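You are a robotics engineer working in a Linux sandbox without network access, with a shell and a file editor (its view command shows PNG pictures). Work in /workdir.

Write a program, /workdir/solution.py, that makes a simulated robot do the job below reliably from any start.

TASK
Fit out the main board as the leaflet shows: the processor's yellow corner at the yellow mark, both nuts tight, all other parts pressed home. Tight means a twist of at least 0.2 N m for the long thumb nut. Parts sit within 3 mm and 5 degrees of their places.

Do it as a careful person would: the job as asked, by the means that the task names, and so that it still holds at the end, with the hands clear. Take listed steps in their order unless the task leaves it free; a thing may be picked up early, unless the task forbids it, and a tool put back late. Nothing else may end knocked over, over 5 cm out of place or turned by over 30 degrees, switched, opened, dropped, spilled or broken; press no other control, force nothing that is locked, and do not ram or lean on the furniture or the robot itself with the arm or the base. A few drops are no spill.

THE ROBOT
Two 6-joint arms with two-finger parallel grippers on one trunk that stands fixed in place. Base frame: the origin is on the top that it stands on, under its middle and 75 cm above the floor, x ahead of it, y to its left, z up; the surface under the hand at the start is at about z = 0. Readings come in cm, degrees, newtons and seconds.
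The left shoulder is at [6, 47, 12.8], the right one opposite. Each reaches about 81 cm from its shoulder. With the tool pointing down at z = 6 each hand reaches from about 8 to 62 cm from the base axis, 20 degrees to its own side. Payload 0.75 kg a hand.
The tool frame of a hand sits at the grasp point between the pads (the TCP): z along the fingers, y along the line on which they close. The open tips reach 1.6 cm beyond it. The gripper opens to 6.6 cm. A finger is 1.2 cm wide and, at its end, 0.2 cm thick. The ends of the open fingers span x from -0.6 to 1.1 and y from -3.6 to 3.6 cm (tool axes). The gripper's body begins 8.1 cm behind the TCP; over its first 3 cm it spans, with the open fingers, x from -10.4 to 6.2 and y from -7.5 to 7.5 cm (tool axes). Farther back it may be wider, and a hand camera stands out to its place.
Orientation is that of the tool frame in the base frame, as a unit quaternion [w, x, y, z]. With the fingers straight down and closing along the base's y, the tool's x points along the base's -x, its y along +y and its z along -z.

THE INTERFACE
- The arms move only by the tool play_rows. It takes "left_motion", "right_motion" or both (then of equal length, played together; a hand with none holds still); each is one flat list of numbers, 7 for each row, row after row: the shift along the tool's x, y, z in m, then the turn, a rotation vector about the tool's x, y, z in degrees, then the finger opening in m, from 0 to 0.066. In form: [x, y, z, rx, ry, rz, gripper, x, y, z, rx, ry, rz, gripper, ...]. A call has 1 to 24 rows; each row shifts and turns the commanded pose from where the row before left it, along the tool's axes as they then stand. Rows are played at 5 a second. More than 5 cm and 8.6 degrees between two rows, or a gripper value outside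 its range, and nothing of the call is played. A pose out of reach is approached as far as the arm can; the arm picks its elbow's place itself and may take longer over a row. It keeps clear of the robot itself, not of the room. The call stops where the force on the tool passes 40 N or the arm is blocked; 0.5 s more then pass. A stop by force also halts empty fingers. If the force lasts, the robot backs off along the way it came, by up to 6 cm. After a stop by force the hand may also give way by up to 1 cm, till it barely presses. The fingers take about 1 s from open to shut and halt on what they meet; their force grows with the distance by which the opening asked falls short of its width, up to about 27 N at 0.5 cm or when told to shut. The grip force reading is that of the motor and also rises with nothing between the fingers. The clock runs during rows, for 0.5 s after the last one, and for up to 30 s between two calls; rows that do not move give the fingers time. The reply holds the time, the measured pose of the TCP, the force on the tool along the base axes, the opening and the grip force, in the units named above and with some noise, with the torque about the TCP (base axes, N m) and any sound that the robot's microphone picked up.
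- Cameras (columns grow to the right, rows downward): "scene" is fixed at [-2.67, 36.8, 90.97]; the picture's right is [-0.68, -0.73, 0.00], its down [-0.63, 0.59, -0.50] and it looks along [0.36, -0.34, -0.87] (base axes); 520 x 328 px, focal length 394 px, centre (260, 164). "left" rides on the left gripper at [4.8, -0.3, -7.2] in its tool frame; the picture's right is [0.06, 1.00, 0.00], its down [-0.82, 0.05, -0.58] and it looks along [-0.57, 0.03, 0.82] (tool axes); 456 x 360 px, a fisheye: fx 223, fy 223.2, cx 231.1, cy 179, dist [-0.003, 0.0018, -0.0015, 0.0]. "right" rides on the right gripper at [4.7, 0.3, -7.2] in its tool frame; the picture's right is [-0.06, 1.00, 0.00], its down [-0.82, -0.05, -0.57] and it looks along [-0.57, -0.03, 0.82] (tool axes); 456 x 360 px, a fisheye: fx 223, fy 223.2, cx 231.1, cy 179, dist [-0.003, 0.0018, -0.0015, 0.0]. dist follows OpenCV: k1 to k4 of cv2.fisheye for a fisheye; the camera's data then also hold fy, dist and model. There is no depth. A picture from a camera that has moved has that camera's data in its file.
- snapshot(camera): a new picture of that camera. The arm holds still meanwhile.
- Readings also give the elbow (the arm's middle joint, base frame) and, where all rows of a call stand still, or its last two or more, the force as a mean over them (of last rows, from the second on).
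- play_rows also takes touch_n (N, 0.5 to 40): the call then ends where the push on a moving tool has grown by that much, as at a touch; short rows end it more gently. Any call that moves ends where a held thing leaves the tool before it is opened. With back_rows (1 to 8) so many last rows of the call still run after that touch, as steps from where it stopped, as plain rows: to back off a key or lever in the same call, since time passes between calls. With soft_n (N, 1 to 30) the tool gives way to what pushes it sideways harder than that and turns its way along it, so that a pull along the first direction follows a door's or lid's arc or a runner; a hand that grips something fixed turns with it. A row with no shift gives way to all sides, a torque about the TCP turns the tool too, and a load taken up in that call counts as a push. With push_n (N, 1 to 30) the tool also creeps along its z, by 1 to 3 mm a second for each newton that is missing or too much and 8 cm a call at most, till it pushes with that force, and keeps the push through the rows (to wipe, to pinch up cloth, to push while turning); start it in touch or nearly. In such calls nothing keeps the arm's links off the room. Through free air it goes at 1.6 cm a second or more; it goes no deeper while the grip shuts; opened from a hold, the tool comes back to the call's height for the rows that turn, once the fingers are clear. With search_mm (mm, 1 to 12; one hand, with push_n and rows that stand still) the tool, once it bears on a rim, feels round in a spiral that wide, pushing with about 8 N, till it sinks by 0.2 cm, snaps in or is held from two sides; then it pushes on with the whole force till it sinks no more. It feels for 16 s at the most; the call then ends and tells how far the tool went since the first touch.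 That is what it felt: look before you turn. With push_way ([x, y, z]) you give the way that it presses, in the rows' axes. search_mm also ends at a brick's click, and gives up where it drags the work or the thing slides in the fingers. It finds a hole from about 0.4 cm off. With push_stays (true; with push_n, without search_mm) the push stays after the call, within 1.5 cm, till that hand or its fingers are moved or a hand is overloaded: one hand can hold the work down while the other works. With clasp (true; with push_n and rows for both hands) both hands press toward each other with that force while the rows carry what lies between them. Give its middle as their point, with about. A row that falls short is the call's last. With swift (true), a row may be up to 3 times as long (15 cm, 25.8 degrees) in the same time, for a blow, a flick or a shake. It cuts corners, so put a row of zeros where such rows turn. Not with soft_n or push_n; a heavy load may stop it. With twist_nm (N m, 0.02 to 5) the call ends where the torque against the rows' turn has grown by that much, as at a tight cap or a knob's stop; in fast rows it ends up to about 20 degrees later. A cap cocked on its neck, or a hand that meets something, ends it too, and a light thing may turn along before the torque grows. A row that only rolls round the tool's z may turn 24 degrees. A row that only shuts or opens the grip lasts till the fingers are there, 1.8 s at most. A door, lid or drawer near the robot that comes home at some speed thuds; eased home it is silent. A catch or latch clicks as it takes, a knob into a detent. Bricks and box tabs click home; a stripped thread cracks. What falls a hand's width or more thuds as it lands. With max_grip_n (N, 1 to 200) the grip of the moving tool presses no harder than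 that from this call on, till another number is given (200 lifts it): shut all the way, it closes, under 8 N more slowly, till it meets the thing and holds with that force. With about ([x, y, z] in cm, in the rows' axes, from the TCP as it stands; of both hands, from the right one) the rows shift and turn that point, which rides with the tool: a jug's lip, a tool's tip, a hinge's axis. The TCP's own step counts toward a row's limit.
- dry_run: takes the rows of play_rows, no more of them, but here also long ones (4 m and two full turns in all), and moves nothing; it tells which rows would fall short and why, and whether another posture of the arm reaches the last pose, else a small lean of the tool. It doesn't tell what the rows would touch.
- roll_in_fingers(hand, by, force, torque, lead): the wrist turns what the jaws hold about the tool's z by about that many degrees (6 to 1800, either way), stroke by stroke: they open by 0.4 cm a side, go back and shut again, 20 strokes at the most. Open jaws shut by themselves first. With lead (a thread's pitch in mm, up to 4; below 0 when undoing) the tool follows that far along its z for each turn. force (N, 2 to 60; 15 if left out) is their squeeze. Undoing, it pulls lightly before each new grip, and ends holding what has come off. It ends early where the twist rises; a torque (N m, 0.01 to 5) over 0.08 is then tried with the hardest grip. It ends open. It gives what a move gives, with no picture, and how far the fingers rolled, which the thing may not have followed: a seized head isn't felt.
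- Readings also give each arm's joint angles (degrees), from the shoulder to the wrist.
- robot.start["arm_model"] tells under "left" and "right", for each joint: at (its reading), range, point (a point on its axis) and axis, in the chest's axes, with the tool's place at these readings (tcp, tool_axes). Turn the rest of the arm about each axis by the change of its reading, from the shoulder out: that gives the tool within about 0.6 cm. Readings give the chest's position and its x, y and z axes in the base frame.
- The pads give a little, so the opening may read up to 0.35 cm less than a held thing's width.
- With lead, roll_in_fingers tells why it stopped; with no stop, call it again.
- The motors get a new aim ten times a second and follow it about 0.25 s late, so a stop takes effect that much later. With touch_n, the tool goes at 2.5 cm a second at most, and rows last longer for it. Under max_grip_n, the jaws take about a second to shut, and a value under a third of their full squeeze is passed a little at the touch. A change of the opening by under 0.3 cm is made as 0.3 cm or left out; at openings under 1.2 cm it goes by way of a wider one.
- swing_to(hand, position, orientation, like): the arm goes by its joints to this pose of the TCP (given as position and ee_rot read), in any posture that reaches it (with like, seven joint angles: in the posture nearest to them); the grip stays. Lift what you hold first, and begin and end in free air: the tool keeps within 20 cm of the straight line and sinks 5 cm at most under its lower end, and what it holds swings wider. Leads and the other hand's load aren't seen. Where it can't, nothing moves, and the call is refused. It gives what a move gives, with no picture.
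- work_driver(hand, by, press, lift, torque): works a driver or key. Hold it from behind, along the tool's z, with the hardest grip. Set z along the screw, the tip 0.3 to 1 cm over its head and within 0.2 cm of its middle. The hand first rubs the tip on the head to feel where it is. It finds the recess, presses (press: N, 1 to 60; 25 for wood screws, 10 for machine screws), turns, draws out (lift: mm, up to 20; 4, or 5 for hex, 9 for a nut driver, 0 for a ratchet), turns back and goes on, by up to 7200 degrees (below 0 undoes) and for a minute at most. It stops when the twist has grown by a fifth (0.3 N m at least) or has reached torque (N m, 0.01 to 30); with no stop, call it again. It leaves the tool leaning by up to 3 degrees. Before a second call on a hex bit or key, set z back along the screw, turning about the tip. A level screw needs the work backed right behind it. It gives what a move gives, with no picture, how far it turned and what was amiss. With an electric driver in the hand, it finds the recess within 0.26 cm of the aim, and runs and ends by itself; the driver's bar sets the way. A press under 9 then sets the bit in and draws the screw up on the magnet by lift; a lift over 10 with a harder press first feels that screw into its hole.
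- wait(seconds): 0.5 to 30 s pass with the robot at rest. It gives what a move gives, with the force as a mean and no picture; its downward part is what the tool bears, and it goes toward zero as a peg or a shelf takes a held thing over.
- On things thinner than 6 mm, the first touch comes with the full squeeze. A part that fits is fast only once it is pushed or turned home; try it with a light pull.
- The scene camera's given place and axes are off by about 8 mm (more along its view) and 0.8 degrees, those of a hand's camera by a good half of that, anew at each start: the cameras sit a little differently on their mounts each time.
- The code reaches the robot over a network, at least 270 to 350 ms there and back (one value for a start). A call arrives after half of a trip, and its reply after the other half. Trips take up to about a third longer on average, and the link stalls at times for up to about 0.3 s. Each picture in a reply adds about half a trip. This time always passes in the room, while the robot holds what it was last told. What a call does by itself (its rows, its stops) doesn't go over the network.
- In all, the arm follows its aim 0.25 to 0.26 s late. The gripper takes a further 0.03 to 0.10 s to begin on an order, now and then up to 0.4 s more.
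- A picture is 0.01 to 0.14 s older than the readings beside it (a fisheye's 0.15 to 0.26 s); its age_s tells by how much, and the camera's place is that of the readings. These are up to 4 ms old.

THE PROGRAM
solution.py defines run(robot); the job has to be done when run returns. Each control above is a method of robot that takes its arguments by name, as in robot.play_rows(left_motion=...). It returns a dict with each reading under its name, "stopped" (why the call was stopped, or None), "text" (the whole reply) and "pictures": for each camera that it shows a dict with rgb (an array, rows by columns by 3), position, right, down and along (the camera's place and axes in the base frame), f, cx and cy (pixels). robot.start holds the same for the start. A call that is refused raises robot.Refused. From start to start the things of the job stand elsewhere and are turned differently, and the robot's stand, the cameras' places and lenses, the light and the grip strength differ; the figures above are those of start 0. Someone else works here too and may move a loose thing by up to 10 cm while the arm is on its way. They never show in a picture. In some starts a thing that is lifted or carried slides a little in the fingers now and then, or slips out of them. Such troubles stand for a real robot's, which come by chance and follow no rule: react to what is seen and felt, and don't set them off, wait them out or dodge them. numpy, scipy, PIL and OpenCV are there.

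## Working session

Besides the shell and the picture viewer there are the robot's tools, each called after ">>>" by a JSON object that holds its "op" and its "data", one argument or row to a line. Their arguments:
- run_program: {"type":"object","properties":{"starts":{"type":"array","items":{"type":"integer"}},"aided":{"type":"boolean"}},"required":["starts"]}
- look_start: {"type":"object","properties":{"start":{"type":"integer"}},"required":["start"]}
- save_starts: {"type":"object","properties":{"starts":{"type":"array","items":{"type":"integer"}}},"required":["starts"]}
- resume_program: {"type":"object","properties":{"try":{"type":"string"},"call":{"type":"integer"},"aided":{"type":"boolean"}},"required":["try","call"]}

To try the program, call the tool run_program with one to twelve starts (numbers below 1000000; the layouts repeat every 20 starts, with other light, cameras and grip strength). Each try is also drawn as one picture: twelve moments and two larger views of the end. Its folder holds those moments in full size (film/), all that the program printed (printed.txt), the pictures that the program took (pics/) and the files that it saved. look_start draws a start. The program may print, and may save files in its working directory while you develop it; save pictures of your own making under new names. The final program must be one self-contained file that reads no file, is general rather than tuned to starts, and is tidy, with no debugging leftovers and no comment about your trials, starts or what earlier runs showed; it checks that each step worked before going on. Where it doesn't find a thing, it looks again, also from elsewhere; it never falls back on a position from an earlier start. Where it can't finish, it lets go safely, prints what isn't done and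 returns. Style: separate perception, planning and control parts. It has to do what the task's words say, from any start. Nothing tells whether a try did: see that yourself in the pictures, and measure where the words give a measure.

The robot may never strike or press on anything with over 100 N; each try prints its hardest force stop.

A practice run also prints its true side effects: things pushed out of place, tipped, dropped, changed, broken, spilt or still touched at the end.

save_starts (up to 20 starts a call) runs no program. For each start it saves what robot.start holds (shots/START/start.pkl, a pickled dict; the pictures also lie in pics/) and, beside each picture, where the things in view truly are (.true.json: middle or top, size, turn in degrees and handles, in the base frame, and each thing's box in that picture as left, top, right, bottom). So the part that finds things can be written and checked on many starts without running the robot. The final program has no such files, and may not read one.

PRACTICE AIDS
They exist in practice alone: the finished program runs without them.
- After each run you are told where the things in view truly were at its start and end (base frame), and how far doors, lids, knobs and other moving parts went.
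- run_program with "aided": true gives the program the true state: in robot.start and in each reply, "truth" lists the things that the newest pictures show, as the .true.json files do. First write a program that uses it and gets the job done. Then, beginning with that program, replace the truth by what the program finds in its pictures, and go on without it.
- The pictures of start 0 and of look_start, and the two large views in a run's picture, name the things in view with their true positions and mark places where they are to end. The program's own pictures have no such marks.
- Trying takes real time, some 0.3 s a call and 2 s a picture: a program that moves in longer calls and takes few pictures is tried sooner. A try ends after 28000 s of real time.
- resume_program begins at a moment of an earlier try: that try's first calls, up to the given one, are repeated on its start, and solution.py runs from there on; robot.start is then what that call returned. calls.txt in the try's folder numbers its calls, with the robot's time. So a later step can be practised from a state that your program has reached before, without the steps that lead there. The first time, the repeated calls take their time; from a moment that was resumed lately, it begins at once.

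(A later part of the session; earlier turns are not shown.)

>>> {"op": "run_program", "data": {
  "starts": [320,304,306,309,312,313,314,317,319,337,350,356]
}}

```text
start 320: the program ran to its end; ended at 1882 s after 706 calls; force stops 0; side effects: none; picture: runs/040_start320/film.png
truly, at the start (base frame, cm): processor middle [33.6, -16.5, 1.9], turned -90.0 degrees; heat sink middle [47.8, -22.0, 2.3], turned -90.0 degrees; processor fan middle [44.4, -33.2, 1.6], turned 83.0 degrees; long thumb nut middle [42.2, -12.9, 1.8], turned 117.0 degrees; blue memory module middle [28.0, -22.0, 2.6], turned -90.0 degrees; long thumb nut middle [40.0, -19.7, 2.7], turned -90.0 degrees; blue memory module middle [23.4, -22.0, 2.6], turned -90.0 degrees; green network card middle [49.5, 32.8, 2.4], turned -168.0 degrees; red sound card middle [40.7, 27.3, 1.5], turned 84.0 degrees; chipset cooler middle [54.4, 10.9, 1.1], turned 148.0 degrees; black beeper middle [34.7, 19.7, 1.5], turned 50.0 degrees; orange firmware module middle [34.6, 32.6, 1.5], turned -106.0 degrees; purple security module middle [47.8, 26.5, 1.5], turned -114.0 degrees; teal flash module middle [53.7, 20.1, 0.8], turned 39.0 degrees; yellow loopback plug middle [15.2, 14.1, 0.6], turned -133.0 degrees; yellow loopback plug middle [22.1, 5.0, 1.4], turned 77.0 degrees
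truly, at the end (base frame, cm): heat sink middle [39.6, -1.6, 5.4], turned -90.0 degrees; processor fan middle [39.6, -1.6, 7.3], turned 0.0 degrees; long thumb nut middle [39.7, -6.5, 6.3], turned 173.0 degrees; blue memory module middle [32.8, -1.6, 4.9], turned -90.0 degrees; long thumb nut middle [39.7, 3.5, 6.3], turned -175.0 degrees; blue memory module middle [30.0, -1.6, 4.9], turned -90.0 degrees; green network card middle [33.9, 12.9, 5.9], turned -90.0 degrees; red sound card middle [34.0, 9.9, 5.9], turned -90.0 degrees; chipset cooler middle [37.9, 6.9, 4.2], turned 90.0 degrees; orange firmware module middle [44.1, 13.3, 4.3], turned 90.0 degrees; purple security module middle [44.1, 10.1, 4.3], turned 90.0 degrees; teal flash module middle [44.1, 6.9, 4.3], turned 90.0 degrees; yellow loopback plug middle [45.6, -1.6, 4.7], turned 90.0 degrees; yellow loopback plug middle [45.6, 2.1, 4.7], turned 90.0 degrees; white loopback plug middle [45.6, -5.2, 4.7], turned 90.0 degrees; white antistatic t-shirt middle [34.8, -47.1, 4.3], its own corners (two of the hem, then the upper outer ends) [[22.3, -47.7, 0.9], [36.8, -45.4, 0.2], [25.1, -57.6, 0.3], [26.6, -40.8, 0.1]], the middle of its top edge [47.5, -49.9, 1.3], 13% lying open
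green card: the part is not where it should be
All parts are in their seats.

start 304: the program ran to its end; ended at 1838 s after 725 calls; force stops 0; side effects: none; picture: runs/040_start304/film.png
truly, at the start (base frame, cm): processor middle [33.6, -21.5, 1.9], turned -90.0 degrees; heat sink middle [48.0, -33.5, 2.3], turned 73.0 degrees; processor fan middle [37.2, -30.7, 1.6], turned -113.0 degrees; long thumb nut middle [42.2, -18.9, 1.8], turned 65.0 degrees; blue memory module middle [28.0, -27.0, 2.6], turned -90.0 degrees; long thumb nut middle [40.0, -24.7, 2.7], turned -90.0 degrees; blue memory module middle [23.4, -27.0, 2.6], turned -90.0 degrees; green network card middle [52.1, 26.6, 1.5], turned -4.0 degrees; red sound card middle [39.2, 22.0, 1.5], turned 104.0 degrees; chipset cooler middle [43.5, 14.0, 1.9], turned -172.0 degrees; black beeper middle [54.5, 14.2, 0.7], turned -84.0 degrees; orange firmware module middle [44.7, 29.2, 1.5], turned 132.0 degrees; purple security module middle [32.0, 21.8, 1.5], turned -13.0 degrees; teal flash module middle [28.8, 17.3, 1.5], turned 18.0 degrees; yellow loopback plug middle [29.6, 29.1, 1.4], turned -112.0 degrees; yellow loopback plug middle [23.3, 17.1, 1.4], turned -135.0 degrees
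truly, at the end (base frame, cm): heat sink middle [39.7, -6.5, 5.4], turned 90.0 degrees; processor fan middle [39.7, -6.5, 7.3], turned 180.0 degrees; long thumb nut middle [39.7, -11.6, 6.3], turned -174.0 degrees; blue memory module middle [32.8, -6.5, 4.8], turned -90.0 degrees; long thumb nut middle [39.7, -1.6, 6.3], turned 155.0 degrees; blue memory module middle [30.0, -6.5, 4.8], turned -90.0 degrees; green network card middle [34.0, 7.9, 5.9], turned -90.0 degrees; red sound card middle [34.0, 4.9, 5.9], turned -90.0 degrees; chipset cooler middle [37.9, 2.0, 4.2], turned 179.0 degrees; black beeper middle [31.5, 2.7, 4.2], turned 93.0 degrees; orange firmware module middle [44.1, 8.3, 4.3], turned 90.0 degrees; purple security module middle [44.1, 5.1, 4.3], turned 90.0 degrees; teal flash module middle [44.0, 1.9, 4.3], turned 90.0 degrees; yellow loopback plug middle [45.6, -6.5, 4.7], turned 90.0 degrees; yellow loopback plug middle [45.6, -2.9, 4.7], turned 90.0 degrees; white loopback plug middle [45.6, -10.3, 4.7], turned -89.0 degrees
first memory module: the part did not go into its socket
red card: the part did not go into its socket
green card: the fingers did not meet the part as they should
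All parts are in their seats.

start 306: the program ran to its end; ended at 1830 s after 676 calls; force stops 0; side effects: none; picture: runs/040_start306/film.png
truly, at the start (base frame, cm): processor middle [33.6, -16.5, 1.9], turned -90.0 degrees; heat sink middle [49.8, -26.8, 2.3], turned 113.0 degrees; processor fan middle [38.6, -31.8, 1.6], turned 155.0 degrees; long thumb nut middle [41.6, -14.1, 1.8], turned -126.0 degrees; blue memory module middle [28.0, -22.0, 2.6], turned -90.0 degrees; long thumb nut middle [40.0, -19.7, 2.7], turned -90.0 degrees; blue memory module middle [23.4, -22.0, 2.6], turned -90.0 degrees; green network card middle [44.5, 36.0, 3.7], turned -90.0 degrees; red sound card middle [45.0, 28.7, 1.5], turned -20.0 degrees; chipset cooler middle [54.1, 25.7, 1.2], turned -73.0 degrees; black beeper middle [29.1, 20.2, 1.5], turned -111.0 degrees; orange firmware module middle [38.0, 27.6, 1.5], turned 146.0 degrees; purple security module middle [53.4, 35.5, 0.9], turned -31.0 degrees; teal flash module middle [37.2, 20.0, 1.5], turned 99.0 degrees; yellow loopback plug middle [26.4, 38.6, 1.4], turned 18.0 degrees; yellow loopback plug middle [15.6, 8.5, 0.6], turned 75.0 degrees
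truly, at the end (base frame, cm): heat sink middle [39.7, -1.5, 5.4], turned 90.0 degrees; processor fan middle [39.7, -1.5, 7.3], turned 0.0 degrees; long thumb nut middle [39.7, -6.5, 6.3], turned 168.0 degrees; blue memory module middle [32.8, -1.6, 4.8], turned -90.0 degrees; long thumb nut middle [39.7, 3.5, 6.3], turned 3.0 degrees; blue memory module middle [30.0, -1.5, 4.8], turned -90.0 degrees; green network card middle [34.0, 12.9, 5.9], turned -90.0 degrees; red sound card middle [34.0, 9.9, 5.9], turned -90.0 degrees; chipset cooler middle [37.9, 7.0, 4.2], turned 90.0 degrees; black beeper middle [31.5, 7.7, 4.2], turned 93.0 degrees; orange firmware module middle [44.1, 13.4, 4.3], turned 90.0 degrees; teal flash module middle [44.1, 7.0, 4.3], turned 90.0 degrees; white loopback plug middle [45.6, -5.2, 4.7], turned -90.0 degrees; white antistatic t-shirt middle [34.8, -47.1, 4.3], its own corners (two of the hem, then the upper outer ends) [[22.3, -47.7, 0.9], [36.8, -45.4, 0.2], [25.1, -57.6, 0.3], [26.6, -40.8, 0.1]], the middle of its top edge [47.5, -49.9, 1.3], 13% lying open; folded white t-shirt middle [37.7, 58.4, 2.9], turned -89.0 degrees; folded white t-shirt middle [39.5, 57.7, 0.9], turned -91.0 degrees
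beeper: the part is not where it should be
chipset cooler: the part is not where it should be
second memory module: the part did not go into its socket
All parts are in their seats.

start 309: the program ran to its end; ended at 1916 s after 726 calls; force stops 0; side effects: none; picture: runs/040_start309/film.png
truly, at the start (base frame, cm): processor middle [33.6, -16.5, 1.9], turned -90.0 degrees; heat sink middle [47.8, -22.0, 2.3], turned -90.0 degrees; processor fan middle [33.0, -27.6, 1.6], turned -19.0 degrees; long thumb nut middle [40.0, -14.5, 2.7], turned -90.0 degrees; blue memory module middle [28.0, -22.0, 2.6], turned -90.0 degrees; long thumb nut middle [40.0, -19.7, 2.7], turned -90.0 degrees; blue memory module middle [23.4, -22.0, 2.6], turned -90.0 degrees; green network card middle [51.3, 35.7, 1.5], turned 149.0 degrees; red sound card middle [44.5, 30.5, 3.7], turned -90.0 degrees; chipset cooler middle [43.8, 20.0, 2.0], turned 37.0 degrees; black beeper middle [50.9, 12.9, 1.5], turned -112.0 degrees; orange firmware module middle [35.8, 33.3, 1.5], turned -176.0 degrees; purple security module middle [42.9, 26.5, 1.5], turned -68.0 degrees; teal flash module middle [52.6, 24.8, 1.3], turned 12.0 degrees; yellow loopback plug middle [20.5, 24.5, 1.4], turned -38.0 degrees; yellow loopback plug middle [23.3, 10.5, 1.4], turned 86.0 degrees
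truly, at the end (base frame, cm): heat sink middle [39.6, -1.5, 5.4], turned -90.0 degrees; processor fan middle [39.6, -1.5, 7.3], turned -90.0 degrees; long thumb nut middle [39.7, 3.5, 6.3], turned -158.0 degrees; blue memory module middle [32.8, -1.5, 4.9], turned -90.0 degrees; long thumb nut middle [39.7, -6.5, 6.3], turned 138.0 degrees; blue memory module middle [30.0, -1.5, 4.9], turned -90.0 degrees; green network card middle [33.9, 12.9, 5.9], turned -90.0 degrees; red sound card middle [34.0, 9.9, 5.9], turned -90.0 degrees; chipset cooler middle [37.9, 7.0, 4.2], turned 1.0 degrees; black beeper middle [31.5, 7.7, 4.2], turned 2.0 degrees; orange firmware module middle [44.1, 13.4, 4.3], turned 90.0 degrees; purple security module middle [44.1, 10.2, 4.3], turned 90.0 degrees; white loopback plug middle [45.6, -5.2, 4.7], turned 90.0 degrees; white antistatic t-shirt middle [34.8, -47.1, 4.3], its own corners (two of the hem, then the upper outer ends) [[22.3, -47.7, 0.9], [36.8, -45.4, 0.2], [25.1, -57.6, 0.3], [26.6, -40.8, 0.1]], the middle of its top edge [47.5, -49.9, 1.3], 13% lying open; folded white t-shirt middle [37.7, 58.4, 2.9], turned -89.0 degrees; folded white t-shirt middle [39.5, 57.7, 0.9], turned -91.0 degrees
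beeper: the part did not go into its socket
orange module: the fingers did not meet the part as they should
All parts are in their seats.

start 312: the program ran to its end; ended at 1849 s after 710 calls; force stops 0; side effects: none; picture: runs/040_start312/film.png
truly, at the start (base frame, cm): processor middle [33.6, -26.5, 1.9], turned -90.0 degrees; heat sink middle [51.4, -37.9, 2.3], turned -125.0 degrees; processor fan middle [38.8, -40.6, 1.6], turned 5.0 degrees; long thumb nut middle [42.0, -24.9, 1.8], turned -93.0 degrees; blue memory module middle [28.0, -32.0, 2.6], turned -90.0 degrees; long thumb nut middle [40.0, -29.7, 2.7], turned -90.0 degrees; blue memory module middle [23.4, -32.0, 2.6], turned -90.0 degrees; green network card middle [39.3, 30.2, 0.8], turned -151.0 degrees; red sound card middle [50.7, 18.6, 1.5], turned -49.0 degrees; chipset cooler middle [53.3, 11.4, 1.1], turned -50.0 degrees; black beeper middle [34.4, 10.4, 1.5], turned -65.0 degrees; orange firmware module middle [39.6, 23.1, 1.5], turned -160.0 degrees; purple security module middle [51.9, 25.1, 1.5], turned 16.0 degrees; teal flash module middle [39.9, 9.0, 1.5], turned -103.0 degrees; yellow loopback plug middle [12.9, 27.0, 0.6], turned -35.0 degrees; yellow loopback plug middle [18.0, 19.8, 0.6], turned -24.0 degrees
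truly, at the end (base frame, cm): heat sink middle [39.6, -11.6, 5.4], turned -90.0 degrees; processor fan middle [39.6, -11.6, 7.3], turned -90.0 degrees; long thumb nut middle [39.6, -16.6, 6.3], turned 26.0 degrees; blue memory module middle [32.7, -11.5, 4.8], turned -90.0 degrees; long thumb nut middle [39.6, -6.6, 6.3], turned 13.0 degrees; blue memory module middle [29.9, -11.5, 4.8], turned -90.0 degrees; green network card middle [33.9, 2.9, 6.0], turned -90.0 degrees; red sound card middle [34.0, -0.1, 5.9], turned -90.0 degrees; chipset cooler middle [37.9, -3.1, 4.2], turned -91.0 degrees; black beeper middle [31.5, -2.3, 4.2], turned 90.0 degrees; orange firmware module middle [44.0, 3.3, 4.3], turned 90.0 degrees; teal flash module middle [44.0, -3.1, 4.3], turned 90.0 degrees; yellow loopback plug middle [45.5, -7.9, 4.7], turned 90.0 degrees; yellow loopback plug middle [45.5, -11.6, 4.7], turned -90.0 degrees; white loopback plug middle [45.5, -15.3, 4.7], turned 90.0 degrees; folded white t-shirt middle [37.7, 48.4, 2.9], turned -89.0 degrees
green card: the part did not go into its socket
All parts are in their seats.

start 313: the program ran to its end; ended at 1984 s after 725 calls; force stops 0; side effects: none; picture: runs/040_start313/film.png
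truly, at the start (base frame, cm): processor middle [33.6, -16.5, 1.9], turned -90.0 degrees; heat sink middle [45.4, -28.4, 2.3], turned 30.0 degrees; processor fan middle [34.0, -26.6, 1.6], turned -99.0 degrees; long thumb nut middle [40.0, -14.5, 2.7], turned -90.0 degrees; blue memory module middle [28.0, -22.0, 2.6], turned -90.0 degrees; long thumb nut middle [40.0, -19.7, 2.7], turned -90.0 degrees; blue memory module middle [23.4, -22.0, 2.6], turned -90.0 degrees; green network card middle [44.5, 36.0, 3.7], turned -90.0 degrees; red sound card middle [37.5, 33.1, 1.5], turned 152.0 degrees; chipset cooler middle [30.5, 23.1, 1.9], turned -91.0 degrees; black beeper middle [54.3, -3.3, 0.7], turned 10.0 degrees; orange firmware module middle [31.9, 32.5, 1.5], turned 13.0 degrees; purple security module middle [53.2, 26.6, 0.8], turned 0.0 degrees; teal flash module middle [37.8, 25.6, 1.5], turned 3.0 degrees; yellow loopback plug middle [19.6, 21.6, 1.3], turned -111.0 degrees; yellow loopback plug middle [20.5, 1.1, 1.4], turned -164.0 degrees
truly, at the end (base frame, cm): heat sink middle [39.6, -1.5, 5.4], turned -90.0 degrees; processor fan middle [39.6, -1.5, 7.3], turned -180.0 degrees; long thumb nut middle [39.7, 3.5, 6.3], turned -136.0 degrees; blue memory module middle [32.8, -1.5, 4.8], turned -90.0 degrees; long thumb nut middle [39.7, -6.5, 6.3], turned 125.0 degrees; blue memory module middle [30.0, -1.5, 4.8], turned -90.0 degrees; green network card middle [33.9, 13.0, 5.9], turned -90.0 degrees; red sound card middle [33.9, 10.0, 5.9], turned -90.0 degrees; chipset cooler middle [37.9, 7.0, 4.2], turned -89.0 degrees; black beeper middle [31.4, 7.7, 4.2], turned -87.0 degrees; orange firmware module middle [44.0, 13.4, 4.3], turned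 90.0 degrees; purple security module middle [44.0, 10.2, 4.3], turned 90.0 degrees; teal flash module middle [44.0, 7.0, 4.3], turned 90.0 degrees; yellow loopback plug middle [45.6, -1.5, 4.7], turned 90.0 degrees; yellow loopback plug middle [45.6, 2.3, 4.7], turned 90.0 degrees; white loopback plug middle [45.6, -5.1, 4.7], turned 90.0 degrees
beeper: the part is not where it should be
beeper: the fingers did not meet the part as they should
beeper: the hand was stopped
beeper: the fingers did not meet the part as they should
purple module: the part is not where it should be
first memory module: the part did not go into its socket
red card: the part did not go into its socket
All parts are in their seats.

start 314: the program ran to its end; ended at 2003 s after 745 calls; force stops 0; side effects: none; picture: runs/040_start314/film.png
truly, at the start (base frame, cm): processor middle [33.6, -26.5, 1.9], turned -90.0 degrees; heat sink middle [53.6, -37.2, 2.1], turned -113.0 degrees; processor fan middle [37.8, -41.1, 1.6], turned -120.0 degrees; long thumb nut middle [38.8, -25.4, 1.8], turned 115.0 degrees; blue memory module middle [28.0, -32.0, 2.6], turned -90.0 degrees; long thumb nut middle [43.1, -27.9, 1.8], turned 96.0 degrees; blue memory module middle [23.4, -32.0, 2.6], turned -90.0 degrees; green network card middle [44.5, 26.0, 3.7], turned -90.0 degrees; red sound card middle [44.5, 20.5, 3.7], turned -90.0 degrees; chipset cooler middle [41.5, 9.2, 1.9], turned 72.0 degrees; black beeper middle [55.9, 11.7, 0.7], turned 27.0 degrees; orange firmware module middle [37.4, 23.3, 1.5], turned -137.0 degrees; purple security module middle [51.5, 20.9, 1.5], turned 15.0 degrees; teal flash module middle [51.2, 8.7, 1.5], turned -27.0 degrees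; yellow loopback plug middle [11.7, -7.9, 0.6], turned 84.0 degrees; yellow loopback plug middle [22.0, 4.1, 1.4], turned -155.0 degrees
truly, at the end (base frame, cm): heat sink middle [39.7, -11.5, 5.4], turned -90.0 degrees; processor fan middle [39.7, -11.5, 7.3], turned 90.0 degrees; long thumb nut middle [39.6, -16.5, 6.3], turned 78.0 degrees; blue memory module middle [32.7, -11.6, 4.8], turned -90.0 degrees; long thumb nut middle [39.6, -6.5, 6.3], turned -166.0 degrees; blue memory module middle [29.9, -11.5, 4.9], turned -90.0 degrees; green network card middle [33.9, 2.9, 5.9], turned -90.0 degrees; red sound card middle [33.9, -0.1, 6.0], turned -90.0 degrees; chipset cooler middle [37.9, -3.0, 4.2], turned 92.0 degrees; black beeper middle [31.5, -2.3, 4.2], turned 0.0 degrees; orange firmware module middle [44.0, 3.3, 4.3], turned 90.0 degrees; purple security module middle [44.0, 0.1, 4.3], turned 90.0 degrees; teal flash module middle [44.1, -3.1, 4.3], turned 90.0 degrees; yellow loopback plug middle [45.5, -7.9, 4.7], turned 90.0 degrees; yellow loopback plug middle [45.5, -11.6, 4.7], turned 90.0 degrees; white loopback plug middle [45.5, -15.3, 4.7], turned -89.0 degrees
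first yellow plug: the part is not where it should be
first nut: the arm was stopped on its way
second nut: the part is not where it should be
green card: the part did not go into its socket
All parts are in their seats.

start 317: the program ran to its end; ended at 1747 s after 673 calls; force stops 0; side effects: none; picture: runs/040_start317/film.png
truly, at the start (base frame, cm): processor middle [33.6, -26.5, 1.9], turned -90.0 degrees; heat sink middle [47.9, -39.6, 2.3], turned -173.0 degrees; processor fan middle [33.9, -38.8, 1.6], turned -45.0 degrees; long thumb nut middle [40.0, -24.5, 2.7], turned -90.0 degrees; blue memory module middle [28.0, -32.0, 2.6], turned -90.0 degrees; long thumb nut middle [40.0, -29.7, 2.7], turned -90.0 degrees; blue memory module middle [23.4, -32.0, 2.6], turned -90.0 degrees; green network card middle [50.1, 28.7, 1.7], turned -96.0 degrees; red sound card middle [44.5, 20.5, 3.7], turned -90.0 degrees; chipset cooler middle [54.0, 14.8, 1.1], turned -29.0 degrees; black beeper middle [50.2, -10.1, 1.5], turned -118.0 degrees; orange firmware module middle [30.8, 18.9, 1.5], turned 5.0 degrees; purple security module middle [45.5, 17.3, 1.5], turned 101.0 degrees; teal flash module middle [30.3, 14.1, 1.5], turned -159.0 degrees; yellow loopback plug middle [19.4, 23.8, 1.2], turned -74.0 degrees; yellow loopback plug middle [22.2, -3.5, 1.4], turned 99.0 degrees
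truly, at the end (base frame, cm): heat sink middle [39.7, -11.5, 5.4], turned -90.0 degrees; processor fan middle [39.7, -11.5, 7.3], turned 180.0 degrees; long thumb nut middle [39.7, -6.5, 6.3], turned 123.0 degrees; blue memory module middle [32.8, -11.5, 4.8], turned -90.0 degrees; long thumb nut middle [39.7, -16.5, 6.3], turned 22.0 degrees; blue memory module middle [30.0, -11.6, 4.9], turned -90.0 degrees; green network card middle [33.9, 2.9, 5.9], turned -90.0 degrees; red sound card middle [33.9, -0.1, 6.0], turned -90.0 degrees; chipset cooler middle [37.9, -3.0, 4.2], turned -90.0 degrees; black beeper middle [31.5, -2.3, 4.2], turned -93.0 degrees; orange firmware module middle [44.0, 3.4, 4.3], turned 90.0 degrees; purple security module middle [44.0, 0.2, 4.3], turned 90.0 degrees; teal flash module middle [44.0, -3.0, 4.3], turned 90.0 degrees; yellow loopback plug middle [45.6, -11.6, 4.7], turned 90.0 degrees; yellow loopback plug middle [45.6, -7.9, 4.7], turned 90.0 degrees; white loopback plug middle [45.6, -15.3, 4.7], turned -90.0 degrees
first yellow plug: the hand was stopped
second yellow plug: the part is not where it should be
first memory module: the part is not where it should be
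All parts are in their seats.

start 319: the program ran to its end; ended at 2030 s after 767 calls; force stops 0; side effects: none; picture: runs/040_start319/film.png
truly, at the start (base frame, cm): processor middle [33.6, -26.5, 1.9], turned -90.0 degrees; heat sink middle [52.5, -36.4, 2.2], turned 135.0 degrees; processor fan middle [37.4, -40.1, 1.6], turned 167.0 degrees; long thumb nut middle [40.9, -25.7, 1.8], turned -119.0 degrees; blue memory module middle [28.0, -32.0, 2.6], turned -90.0 degrees; long thumb nut middle [40.0, -29.7, 2.7], turned -90.0 degrees; blue memory module middle [23.4, -32.0, 2.6], turned -90.0 degrees; green network card middle [51.2, 24.7, 1.5], turned -34.0 degrees; red sound card middle [39.5, 18.0, 1.5], turned 70.0 degrees; chipset cooler middle [54.2, 7.4, 1.2], turned 9.0 degrees; black beeper middle [50.3, -0.8, 1.5], turned -37.0 degrees; orange firmware module middle [53.9, 18.1, 0.7], turned -156.0 degrees; purple security module middle [31.1, 23.6, 1.5], turned -31.0 degrees; teal flash module middle [31.7, 10.3, 1.5], turned -172.0 degrees; yellow loopback plug middle [25.1, 0.2, 1.4], turned -114.0 degrees; yellow loopback plug middle [15.1, -6.3, 0.6], turned -78.0 degrees
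truly, at the end (base frame, cm): heat sink middle [39.7, -11.5, 5.4], turned 89.0 degrees; processor fan middle [39.7, -11.5, 7.3], turned 89.0 degrees; long thumb nut middle [39.7, -16.6, 6.3], turned 26.0 degrees; blue memory module middle [32.8, -11.6, 4.9], turned -90.0 degrees; long thumb nut middle [39.7, -6.6, 6.3], turned 60.0 degrees; blue memory module middle [30.0, -11.5, 4.8], turned -90.0 degrees; green network card middle [34.0, 2.9, 5.9], turned -90.0 degrees; red sound card middle [34.0, -0.1, 5.9], turned -90.0 degrees; chipset cooler middle [37.9, -3.1, 4.2], turned -179.0 degrees; black beeper middle [31.5, -2.3, 4.2], turned -93.0 degrees; orange firmware module middle [44.1, 3.3, 4.3], turned 90.0 degrees; purple security module middle [44.1, 0.1, 4.3], turned 90.0 degrees; folded white t-shirt middle [37.7, 48.4, 2.9], turned -89.0 degrees; folded white t-shirt middle [39.5, 47.7, 0.9], turned -91.0 degrees; white antistatic t-shirt middle [34.8, -57.1, 4.3], its own corners (two of the hem, then the upper outer ends) [[22.3, -57.7, 0.9], [36.8, -55.4, 0.2], [25.1, -67.6, 0.3], [26.6, -50.8, 0.1]], the middle of its top edge [47.5, -59.9, 1.3], 13% lying open; bare main board middle [37.5, -7.1, 3.2], turned -90.0 degrees
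second yellow plug: the part is not where it should be
heat sink: the fingers did not meet the part as they should
green card: the part is not where it should be
All parts are in their seats.

start 337: the program ran to its end; ended at 1706 s after 643 calls; force stops 0; side effects: none; picture: runs/040_start337/film.png
truly, at the start (base frame, cm): processor middle [33.6, -26.5, 1.9], turned -90.0 degrees; heat sink middle [47.9, -39.6, 2.3], turned -173.0 degrees; processor fan middle [33.9, -38.8, 1.6], turned -45.0 degrees; long thumb nut middle [40.0, -24.5, 2.7], turned -90.0 degrees; blue memory module middle [28.0, -32.0, 2.6], turned -90.0 degrees; long thumb nut middle [40.0, -29.7, 2.7], turned -90.0 degrees; blue memory module middle [23.4, -32.0, 2.6], turned -90.0 degrees; green network card middle [50.1, 28.7, 1.7], turned -96.0 degrees; red sound card middle [44.5, 20.5, 3.7], turned -90.0 degrees; chipset cooler middle [54.0, 14.8, 1.1], turned -29.0 degrees; black beeper middle [50.2, -10.1, 1.5], turned -118.0 degrees; orange firmware module middle [30.8, 18.9, 1.5], turned 5.0 degrees; purple security module middle [45.5, 17.3, 1.5], turned 101.0 degrees; teal flash module middle [30.3, 14.1, 1.5], turned -159.0 degrees; yellow loopback plug middle [19.4, 23.8, 1.2], turned -74.0 degrees; yellow loopback plug middle [22.2, -3.5, 1.4], turned 99.0 degrees
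truly, at the end (base frame, cm): heat sink middle [39.7, -11.6, 5.4], turned -90.0 degrees; processor fan middle [39.7, -11.6, 7.3], turned 180.0 degrees; long thumb nut middle [39.7, -6.6, 6.3], turned 78.0 degrees; blue memory module middle [29.9, -11.5, 4.8], turned -90.0 degrees; long thumb nut middle [39.6, -16.6, 6.3], turned 53.0 degrees; blue memory module middle [32.7, -11.5, 4.8], turned -90.0 degrees; green network card middle [34.0, 2.9, 5.9], turned -90.0 degrees; red sound card middle [33.9, -0.1, 5.9], turned -90.0 degrees; chipset cooler middle [37.9, -3.1, 4.2], turned -90.0 degrees; black beeper middle [31.5, -2.3, 4.2], turned -91.0 degrees; orange firmware module middle [44.0, 3.3, 4.3], turned 90.0 degrees; purple security module middle [44.1, 0.1, 4.3], turned 90.0 degrees; teal flash module middle [44.0, -3.1, 4.3], turned 90.0 degrees; yellow loopback plug middle [45.5, -11.6, 4.7], turned 90.0 degrees; yellow loopback plug middle [45.5, -7.9, 4.7], turned 90.0 degrees; white loopback plug middle [45.5, -15.3, 4.7], turned -90.0 degrees
second yellow plug: the part is not where it should be
All parts are in their seats.

start 350: the program ran to its end; ended at 2067 s after 771 calls; force stops 0; side effects: none; picture: runs/040_start350/film.png
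truly, at the start (base frame, cm): processor middle [33.6, -16.5, 1.9], turned -90.0 degrees; heat sink middle [47.8, -22.0, 2.3], turned -90.0 degrees; processor fan middle [33.9, -27.2, 1.6], turned -123.0 degrees; long thumb nut middle [40.0, -14.5, 2.7], turned -90.0 degrees; blue memory module middle [28.0, -22.0, 2.6], turned -90.0 degrees; long thumb nut middle [38.8, -19.8, 1.8], turned 71.0 degrees; blue memory module middle [23.4, -22.0, 2.6], turned -90.0 degrees; green network card middle [53.0, 35.0, 1.3], turned 25.0 degrees; red sound card middle [34.4, 27.5, 1.6], turned 124.0 degrees; chipset cooler middle [54.3, 15.2, 1.2], turned 83.0 degrees; black beeper middle [44.4, 24.4, 1.5], turned -29.0 degrees; orange firmware module middle [43.9, 32.2, 1.7], turned 90.0 degrees; purple security module middle [53.4, 27.6, 0.8], turned 11.0 degrees; teal flash module middle [29.8, 19.4, 1.5], turned -132.0 degrees; yellow loopback plug middle [19.2, 13.3, 1.1], turned -40.0 degrees; yellow loopback plug middle [21.9, 16.8, 1.4], turned -136.0 degrees
truly, at the end (base frame, cm): heat sink middle [39.6, -1.6, 5.4], turned -90.0 degrees; processor fan middle [39.6, -1.6, 7.3], turned -180.0 degrees; long thumb nut middle [39.7, 3.5, 6.3], turned -158.0 degrees; blue memory module middle [32.8, -1.5, 4.8], turned -90.0 degrees; long thumb nut middle [39.7, -6.5, 6.3], turned 148.0 degrees; blue memory module middle [30.0, -1.5, 4.8], turned -90.0 degrees; green network card middle [33.9, 13.0, 5.9], turned -90.0 degrees; red sound card middle [33.9, 9.9, 5.9], turned -90.0 degrees; chipset cooler middle [37.9, 7.0, 4.2], turned 0.0 degrees; black beeper middle [31.5, 7.7, 4.2], turned 90.0 degrees; orange firmware module middle [44.0, 13.4, 4.3], turned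 90.0 degrees; purple security module middle [44.0, 10.2, 4.3], turned 90.0 degrees; teal flash module middle [44.0, 7.0, 4.3], turned 90.0 degrees; yellow loopback plug middle [45.6, 2.2, 4.7], turned 90.0 degrees; yellow loopback plug middle [45.6, -1.5, 4.7], turned 89.0 degrees; white loopback plug middle [45.6, -5.2, 4.7], turned 90.0 degrees
beeper: the part is not where it should be
chipset cooler: the part is not where it should be
first nut: the hand was held up
second memory module: the part did not go into its socket
All parts are in their seats.

start 356: the program ran to its end; ended at 2043 s after 805 calls; force stops 0; side effects: none; picture: runs/040_start356/film.png
truly, at the start (base frame, cm): processor middle [33.6, -16.5, 1.9], turned -90.0 degrees; heat sink middle [52.3, -30.5, 2.3], turned 20.0 degrees; processor fan middle [37.4, -25.7, 1.6], turned 89.0 degrees; long thumb nut middle [44.8, -15.2, 1.8], turned -127.0 degrees; blue memory module middle [28.0, -22.0, 2.6], turned -90.0 degrees; long thumb nut middle [40.3, -18.4, 1.8], turned 160.0 degrees; blue memory module middle [23.4, -22.0, 2.6], turned -90.0 degrees; green network card middle [47.6, 33.4, 2.7], turned 98.0 degrees; red sound card middle [51.4, 27.3, 1.7], turned 15.0 degrees; chipset cooler middle [55.0, 4.9, 1.1], turned -131.0 degrees; black beeper middle [53.5, 20.2, 0.7], turned 96.0 degrees; orange firmware module middle [41.5, 27.5, 1.5], turned -113.0 degrees; purple security module middle [34.0, 38.0, 1.5], turned 110.0 degrees; teal flash module middle [53.6, -3.7, 1.2], turned -22.0 degrees; yellow loopback plug middle [20.1, 23.2, 1.4], turned 74.0 degrees; yellow loopback plug middle [20.9, 9.4, 1.4], turned -117.0 degrees
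truly, at the end (base frame, cm): heat sink middle [39.7, -1.5, 5.4], turned 90.0 degrees; processor fan middle [39.7, -1.5, 7.3], turned 0.0 degrees; long thumb nut middle [39.7, 3.5, 6.3], turned -22.0 degrees; blue memory module middle [32.8, -1.5, 4.8], turned -90.0 degrees; long thumb nut middle [39.7, -6.5, 6.3], turned 145.0 degrees; blue memory module middle [30.0, -1.5, 4.8], turned -90.0 degrees; green network card middle [33.9, 13.0, 5.9], turned -90.0 degrees; red sound card middle [33.9, 10.0, 6.0], turned -90.0 degrees; chipset cooler middle [37.9, 7.0, 4.2], turned -179.0 degrees; black beeper middle [31.5, 7.7, 4.2], turned -3.0 degrees; orange firmware module middle [44.0, 13.4, 4.3], turned 90.0 degrees; purple security module middle [44.1, 10.2, 4.3], turned 90.0 degrees; teal flash module middle [44.1, 7.0, 4.3], turned -89.0 degrees; yellow loopback plug middle [45.6, -1.5, 4.7], turned 90.0 degrees; yellow loopback plug middle [45.6, 2.2, 4.7], turned 90.0 degrees; white loopback plug middle [45.6, -5.2, 4.7], turned 91.0 degrees
second yellow plug: the part is not where it should be
red card: the part is not where it should be
green card: the part did not go into its socket
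All parts are in their seats.
```

```bash
cd /workdir; ls src; grep -n -i "module" solution.py | cut -c1-200 | head -60
```

```text
a_geometry.py
b_models.py
c_kinematics.py
d_camera.py
e_calibration.py
f_scene.py
g_finding.py
h_tracking.py
j_room.py
k_grasps.py
l_plan.py
p_arm.py
q_worker.py
r_skills.py
s_fitting.py
t_job.py
335:def module(colour):
402:    ("teal module", module(TEAL), (6.65, 4.06, 3.06)),
403:    ("purple module", module(PURPLE), (6.65, 7.27, 3.06)),
404:    ("orange module", module(ORANGE), (6.65, 10.48, 3.06)),
412:    ("first memory module", MEMORY, (-4.68, -4.49, 3.06)),
413:    ("second memory module", MEMORY, (-7.48, -4.49, 3.06)),
```

```bash
cd /workdir; for s in 314 317 313 350; do echo == $s; grep -n -i -E "stop|thud|left the|fell|crack" runs/040_start$s/calls.txt | cut -c1-260 | grep -v -i "touch" | head -12; done; head -5 runs/040_start314/calls.txt | cut -c1-200
```

```text
== 314
== 317
== 313
== 350
1 1.1 s swing_to
2 2.3 s swing_to
3 4.4 s play_rows
4 6.1 s play_rows
5 6.4 s snapshot
```

```bash
cd /workdir; sed -n 255,425p solution.py | cut -c1-170
```

```text
    """The whole kit, with its mat at a pose."""
    return Solid(BOARD.pieces + [Piece(*np.split(apply(mat, piece.corners), 2), piece.colour) for piece in mat_pieces()], 0.3)


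BOARD = Solid(board_pieces(), 0.3)
KIT = kit_with(np.eye(4))
STANDS = Solid([disc(0, 0, 10.4, 0, 5, BLACK), disc(0, 0, 9, 0, 11, BLACK), disc(0, 0, 6, 0, 60, BLACK)]
               + [disc(6, y, 20, 0, 16, BLACK) for y in (-47, 47)], 100)
GROUND = [(Solid([box(0, 0, 200, 300, -1, 0, TABLE)], 1000), np.eye(4))]

# The hand, in the tool's frame. A finger's sections are z, then x from and to, then y from and to, counted from the opening.
TIP = np.array([0.35, 0, 1.58])
CAMERA_PLACE = np.array([4.8, 0, -7.2])
WIDEST = 6.6
FINGER = np.array([(1.58, -0.16, 0.86, 0.02, 0.2), (-3.0, -1.9, 1.72, 0.39, 2.07), (-4.2, -2.5, 2.6, 0.48, 2.5),
                   (-5.4, -2.9, 2.8, 0.56, 2.7), (-7.7, -2.3, 2.2, 0.6, 2.7)])
HAND_BODY = [box(0, 0, 5.2, 14.8, -10.0, -7.7, BLACK), box(-0.9, -0.2, 5.4, 4.4, -13.5, -10.0, BLACK),
             disc(0, 0, 7.6, -22.0, -13.5, BLACK, 8),
             Piece(*[[(5.7, y, -7.4), (6.5, y, -8.8), (5.2, y, -9.7), (4.3, y, -8.3)] for y in (-1.0, 1.0)], BLACK),
             Piece(*[[(-10.6, y, -9.6), (-11.8, y, -12.0), (-7.6, y, -14.0), (-3.6, y, -13.6), (-3.6, y, -11.6)]
                     for y in (-2.3, 2.3)], BLACK)]


def finger_pieces(opening, sections=FINGER):
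    rings = [[[(x, s * (opening / 2 + y), z) for x, y in ((x0, y0), (x1, y0), (x1, y1), (x0, y1))]
              for z, x0, x1, y0, y1 in sections] for s in (-1, 1)]
    return [Piece(a, b, (45, 45, 47)) for finger in rings for a, b in zip(finger, finger[1:])]


@dataclass(eq=False)
class Kind:
    """A kind of part. Its origin is the middle of its underside, and seated its axes are the kit's.

    grips: where fingers can pinch it, as middle, closing axis and width. turns: how many ways round it fits.
    entry: how far above its seat it first meets its socket. tells: the colours that give it away.
    forces: the pushes to try till it snaps home. packed: the places in the kit that are made for it.
    crossing: for a part that goes into a slot, the turn in degrees at which its foot lies on both rims."""
    solid: Solid
    tells: list
    grips: list
    turns: int
    entry: float
    forces: tuple = (11, 17, 23)
    packed: list = field(default_factory=list)
    crossing: float = 0

    def symmetries(self):
        return np.array([pose(turn(Z, 360 * k / self.turns)) for k in range(self.turns)])

    def middle(self):
        return (self.solid.low + self.solid.high) / 2

    def askew(self, A, B):
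        """The angle between two of its poses, whichever way round it is counted."""
        return min(angle(inv(A) @ B @ S) for S in self.symmetries())

    def snaps(self):
        return len(self.forces) > 1

    def rolls(self):
        return self.solid.pieces[0].round

    def rests(self):
        """The poses in which it stands firmly on level ground at z = 0, with its middle over the origin."""
        rests = []
        for *down, offset in ConvexHull(self.solid.corners).equations:
            R = between(down, -Z) if down[2] < 0.999 else turn(X, 180)
            if all(M[2, :3] @ S[:3, :3] @ R[2] < 0.995 for M in rests for S in self.symmetries()) and self.firmness(R) > 0.11:
                rests.append(pose(R, [*(-R @ self.middle())[:2], -offset]))
        return rests

    def firmness(self, R):
        """The slope at which it tips over when it stands turned by R."""
        volumes = [ConvexHull(piece.corners).volume for piece in self.solid.pieces]
        corners = (self.solid.corners - np.average(self.solid.centres, 0, volumes)) @ R.T
        base = cv2.convexHull(corners[corners[:, 2] < corners[:, 2].min() + 0.02, :2].astype(np.float32))
        return cv2.pointPolygonTest(base, (0, 0), True) / -corners[:, 2].min()


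def module(colour):
    pieces = [box(0, 0, 2.18, 1.32, 0.7, 2.3, colour), box(0, 0, 1.6, 0.58, 0, 0.7, BLACK)]
    return Kind(Solid(pieces), [colour], [((0, 0, 1.55), X, 2.18), ((0, 0, 1.55), Y, 1.32), ((0, 0, 1.15), Z, 2.3)], 2, 0.7)


def plug(colour):
    pieces = [box(0, 0, 1.13, 1.7, 0.68, 3.05, colour), box(0, 0, 0.46, 1.22, 0, 0.68, SILVER)]
    return Kind(Solid(pieces), [colour], [((0, 0, 2.0), X, 1.13), ((0, 0, 2.0), Y, 1.7), ((0, 0, 1.52), Z, 3.05)], 2, 0.7)


def card(colour):
    pieces = [box(0, 0, 7.6, 0.15, 0.59, 4.6, colour), box(0, 0, 7.6, 0.78, 4.6, 5.4, colour), box(0, 0, 5.0, 0.15, 0, 0.59, GOLD),
              box(2.9, -0.66, 1.8, 1.18, 2.65, 4.37, SILVER), box(-1.2, -0.12, 1.6, 0.1, 1.77, 3.37, BLACK),
              box(-0.94, 0.12, 1.0, 0.1, 1.7, 2.7, BLACK)]
    grips = [((x, 0, 4.9), Y, 0.78) for x in (-2.8, -1.4, 0, 2.8)] + [((x, 0, 2.7), Z, 5.4) for x in (-1.8, 0, 1.8)]
    grips += [((x, 0, 3.0), Z, 4.81) for x in (-3.25, 3.25)] + [((2.9, -0.65, 3.5), X, 1.8)]
    return Kind(Solid(pieces, 0.2), [colour], grips, 1, 0.6, (12, 18, 24), [(7, y, 1.0) for y in (28, 33.5)], 10)


def processor():
    corner = prism([(-1.56, 1.56), (-1.56, 0.21), (-0.21, 1.56)], 0.17, 0.51, YELLOW)
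    pieces = [box(0, 0, 3.8, 3.8, 0, 0.17, GREEN), box(0, 0, 3.14, 3.14, 0.17, 0.5, SILVER), corner]
    grips = [((0, 0, 0.08), X, 3.8), ((0, 0, 0.08), Y, 3.8), ((0, 0, 0.25), Z, 0.5)]
    return Kind(Solid(pieces), [GREEN, SILVER, YELLOW], grips, 1, 0.3, (), [(-3.9, -19.5, 1.6)])


def beeper():
    pieces = [disc(0, 0, 1.38, 0.68, 2.08, BLACK, 24), box(0, 0, 0.8, 0.8, 0, 0.68, BLACK), disc(0, 0, 0.24, 2.0, 2.085, SLATE, 10)]
    return Kind(Solid(pieces, 0.1), [BLACK], [((0, 0, 1.45), turn(Z, a) @ X, 1.38) for a in range(0, 90, 15)], 4, 0.7)


def cooler():
    pieces = [box(0, 0, 2.4, 2.4, 0.7, 1.0, BRONZE), box(0, 0, 1.4, 1.4, 0, 0.7, BLACK), box(0, 0, 2.3, 2.3, 1.0, 2.02, BORE)]
    pieces += [box(x, y, 0.26, 0.26, 1.0, 2.08, BRONZE) for x, y in itertools.product(np.linspace(-1.07, 1.07, 6), repeat=2)]
    return Kind(Solid(pieces), [BRONZE], [((0, 0, 1.4), X, 2.4), ((0, 0, 1.04), Z, 2.08)], 4, 0.7)


def heat_sink():
    pieces = frame(0, 0, 6.03, 6.03, 0.28, 2.65, 2.97, STEEL) + [box(0, 0, 5.9, 5.7, 0.4, 2.65, GREY), box(0, 0, 1.8, 12, 0, 0.4, STEEL)]
    pieces += [box(0, 0, 6.03, 6.03, 0, 0.4, STEEL)] + [box(0, y, 6.03, 0.16, 0.4, 2.65, STEEL) for y in (-2.935, 2.935)]
    pieces += [disc(0, y, 0.7, 0, 0.41, GREY, 10) for y in (-5, 5)]
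    return Kind(Solid(pieces, 0.25), [SILVER], [((0, 0, 1.8), axis, 6.03) for axis in (X, Y)], 2, 1.5, (5,))


def nut():
    pieces = [disc(0, 0, 2.4, 2.6, 3.7, BRASS, 24), disc(0, 0, 1.37, 0, 2.6, BRASS, 24), disc(0, 0, 0.6, -0.001, 3.701, (60, 45, 20), 10)]
    return Kind(Solid(pieces), [BRASS], [((0, 0, 3.15), X, 2.4), ((0, 0, 1.5), X, 1.37)], 24, 1.0, (), [(2.5, y, 0.8) for y in (-17.5, -22.7)])


def fan():
    pieces = [box(0, 0, 5.4, 5.4, 0, 1.48, BLACK), disc(0, 0, 1.6, 0.1, 1.49, WHITE)]
    return Kind(Solid(pieces, 0.2), [BLACK], [((0, 0, 0.85), X, 5.4)], 4, 0.4, (14, 21, 27))


def memory():
    pieces = [box(0, 0, 0.72, 13.25, 0.65, 3.3, BLUE), box(0, 0, 0.15, 13.0, 0, 0.65, GOLD), box(0, -4.21, 0.74, 3.04, 1.8, 3.31, WHITE)]
    grips = [((0, y, 2.5), X, 0.72) for y in (-3, 0, 3)] + [((0, y, 1.65), Z, 3.3) for y in (-3, 0, 3)]
    return Kind(Solid(pieces, 0.3), [BLUE], grips, 1, 0.65, (14, 21, 28), [(x, -25, 1.0) for x in (-9.5, -14.1)], 4)


PROCESSOR, BEEPER, SINK, NUT, MEMORY, YELLOW_PLUG = processor(), beeper(), heat_sink(), nut(), memory(), plug(YELLOW)

# The leaflet's steps in their order: name, kind and seat.
STEPS = [
    ("processor", PROCESSOR, (2.25, -4.49, 3.39)),
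    ("beeper", BEEPER, (-5.98, 4.74, 3.06)),
    ("chipset cooler", cooler(), (0.44, 4.04, 3.06)),
    ("teal module", module(TEAL), (6.65, 4.06, 3.06)),
    ("purple module", module(PURPLE), (6.65, 7.27, 3.06)),
    ("orange module", module(ORANGE), (6.65, 10.48, 3.06)),
    ("white plug", plug(WHITE), (8.14, -8.19, 3.06)),
    ("first yellow plug", YELLOW_PLUG, (8.14, -4.48, 3.06)),
    ("second yellow plug", YELLOW_PLUG, (8.14, -0.77, 3.06)),
    ("heat sink", SINK, (2.25, -4.49, 3.9)),
    ("first nut", NUT, (2.25, 0.51, 4.4)),
    ("second nut", NUT, (2.25, -9.49, 4.4)),
    ("fan", fan(), (2.25, -4.49, 6.5)),
    ("first memory module", MEMORY, (-4.68, -4.49, 3.06)),
    ("second memory module", MEMORY, (-7.48, -4.49, 3.06)),
    ("red card", card(RED), (-3.53, 7.46, 3.15)),
    ("green card", card(GREEN), (-3.53, 10.47, 3.15)),
]


# ======================================================================================
# The arms' kinematics
# ======================================================================================

SIDES = ("left", "right")
MOVING_JOINTS = [0, 1, 3, 4, 5, 6]
DOWN = np.diag([-1.0, 1.0, -1.0])
```

View /workdir/runs/040_start356/film.png

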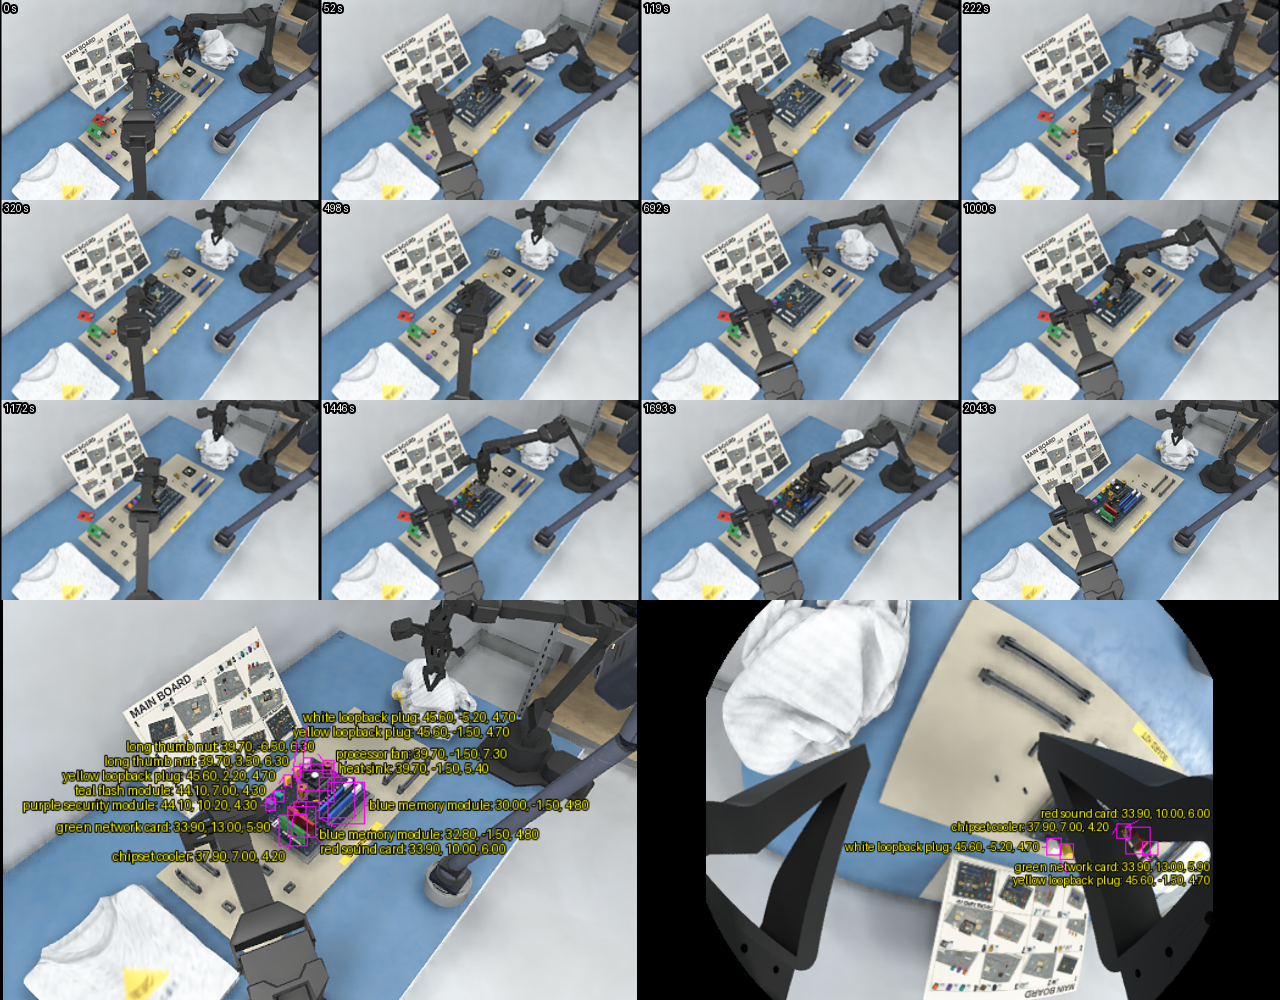

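```bash
cd /workdir; cat dev/pp.py | head -30; for s in 320 306 309 312 319; do echo == $s; ls runs/040_start$s/pics | grep png | tail -8 | tr '\n' ' '; echo; done; grep -n -A42 "def tighten" solution.py | cut -c1-170
```

```text
import sys,glob,cv2
from show import grid
ims=[];labels=[]
for a in sys.argv[1:]:
    run,ns=a.split(':'); d=glob.glob(f'/workdir/runs/{run}*')[0]; fs=sorted(glob.glob(d+'/pics/*.png'))
    num=lambda f:int(f.split('/')[-1].split('_')[0])
    for n in ns.split(','):
        if '-' in n: lo,hi=map(int,n.split('-')); sel=[f for f in fs if lo<=num(f)<=hi]
        else: sel=[min(fs,key=lambda f:abs(num(f)-int(n)))]
        ims+=[cv2.imread(f)[...,::-1].copy() for f in sel]; labels+=[f.split('/')[-1] for f in sel]
grid(ims[:16],min(4,len(ims)),'a',labels=labels); print(len(ims))
== 320
710_left.png 717_left.png 720_left.png 726_left.png 729_left.png 735_left.png 737_left.png 750_left.png 
== 306
682_right.png 685_left.png 692_left.png 693_right.png 696_left.png 713_left.png 719_left.png 721_left.png 
== 309
748_right.png 755_right.png 756_left.png 759_right.png 762_left.png 770_left.png 771_right.png 774_left.png 
== 312
729_left.png 730_right.png 733_left.png 746_left.png 748_left.png 752_left.png 753_right.png 756_left.png 
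== 319
788_right.png 795_right.png 796_left.png 799_right.png 802_left.png 809_left.png 810_right.png 813_left.png 
2770:    def tighten(self, side, site):
2771-        """Turns the gripped nut on in small steps, since a stop on torque springs back; tells whether it bears the full twist."""
2772-        arm, torques, widths = self.arms[side], [], []
2773-        while len(torques) < 12 and arm.q[5] < arm.chain.high[5] - 0.12 and arm.width > 1.9:
2774-            if not arm.play([arm.neutral(self.orbit(side, site, arm.q[5] + 0.1)[-1])], 3):
2775-                break
2776-            torques, widths = torques + [arm.torque()], widths + [arm.width]
2777-            if torques[-1] > TIGHT or (len(torques) > 2 and min(torques[-3:]) > SLIPPING):
2778-                return arm.width > 1.9
2779-            if len(torques) > 2 and max(torques[-3:]) < FREE and np.ptp(widths[-3:]) < 0.04:
2780-                break
2781-        return False
2782-
2783-    def start_thread(self, site):
2784-        """Presses the held nut on its stud and gives it its first turn."""
2785-        side, pivot = self.hold.side, apply(self.hold.carried(np.eye(4)), 2.0 * Z)
2786-        arm, self.hold = self.arms[side], None
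2787-        arm.twist(self.orbit(side, site, arm.chain.high[5] - 0.15, pivot) + arm.give(6), SEATED)
2788-
2789-    def screw_on(self, side, part, site):
2790-        """Turns a nut, which the hand holds or straddles, stroke by stroke till it is tight."""
2791-        arm, maybe_down = self.arms[side], self.hold is None
2792-        part.pose = site
2793-        part.doubt()
2794-        if self.hold:
2795-            self.start_thread(site)
2796-        for _ in range(14):
2797-            flat = arm.q[5] + FACET / 2 * (arm.width > ON_FLATS)
2798-            if arm.opening != NUT_OPENING:
2799-                arm.opening = NUT_OPENING
2800-                arm.play([arm.neutral(arm.q)], 2)
2801-            self.straddle(side, site)
2802-            arm.unwind(self.orbit(side, site, flat - (flat - arm.chain.low[5] - 0.06) // FACET * FACET), SEATED)
2803-            self.straddle(side, site)
2804-            arm.opening = 0.0
2805-            if maybe_down:
2806-                arm.grip(0.0)
2807-            else:
2808-                maybe_down = arm.twist(self.orbit(side, site, arm.chain.high[5] - 0.15) + arm.give(2), SEATED) or arm.torque() > FREE
2809-            part.fast = maybe_down and self.tighten(side, site)
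2810-            if arm.width < 1.9 or part.fast:
2811-                break
2812-            maybe_down = maybe_down and arm.q[5] > arm.chain.high[5] - 0.45
```

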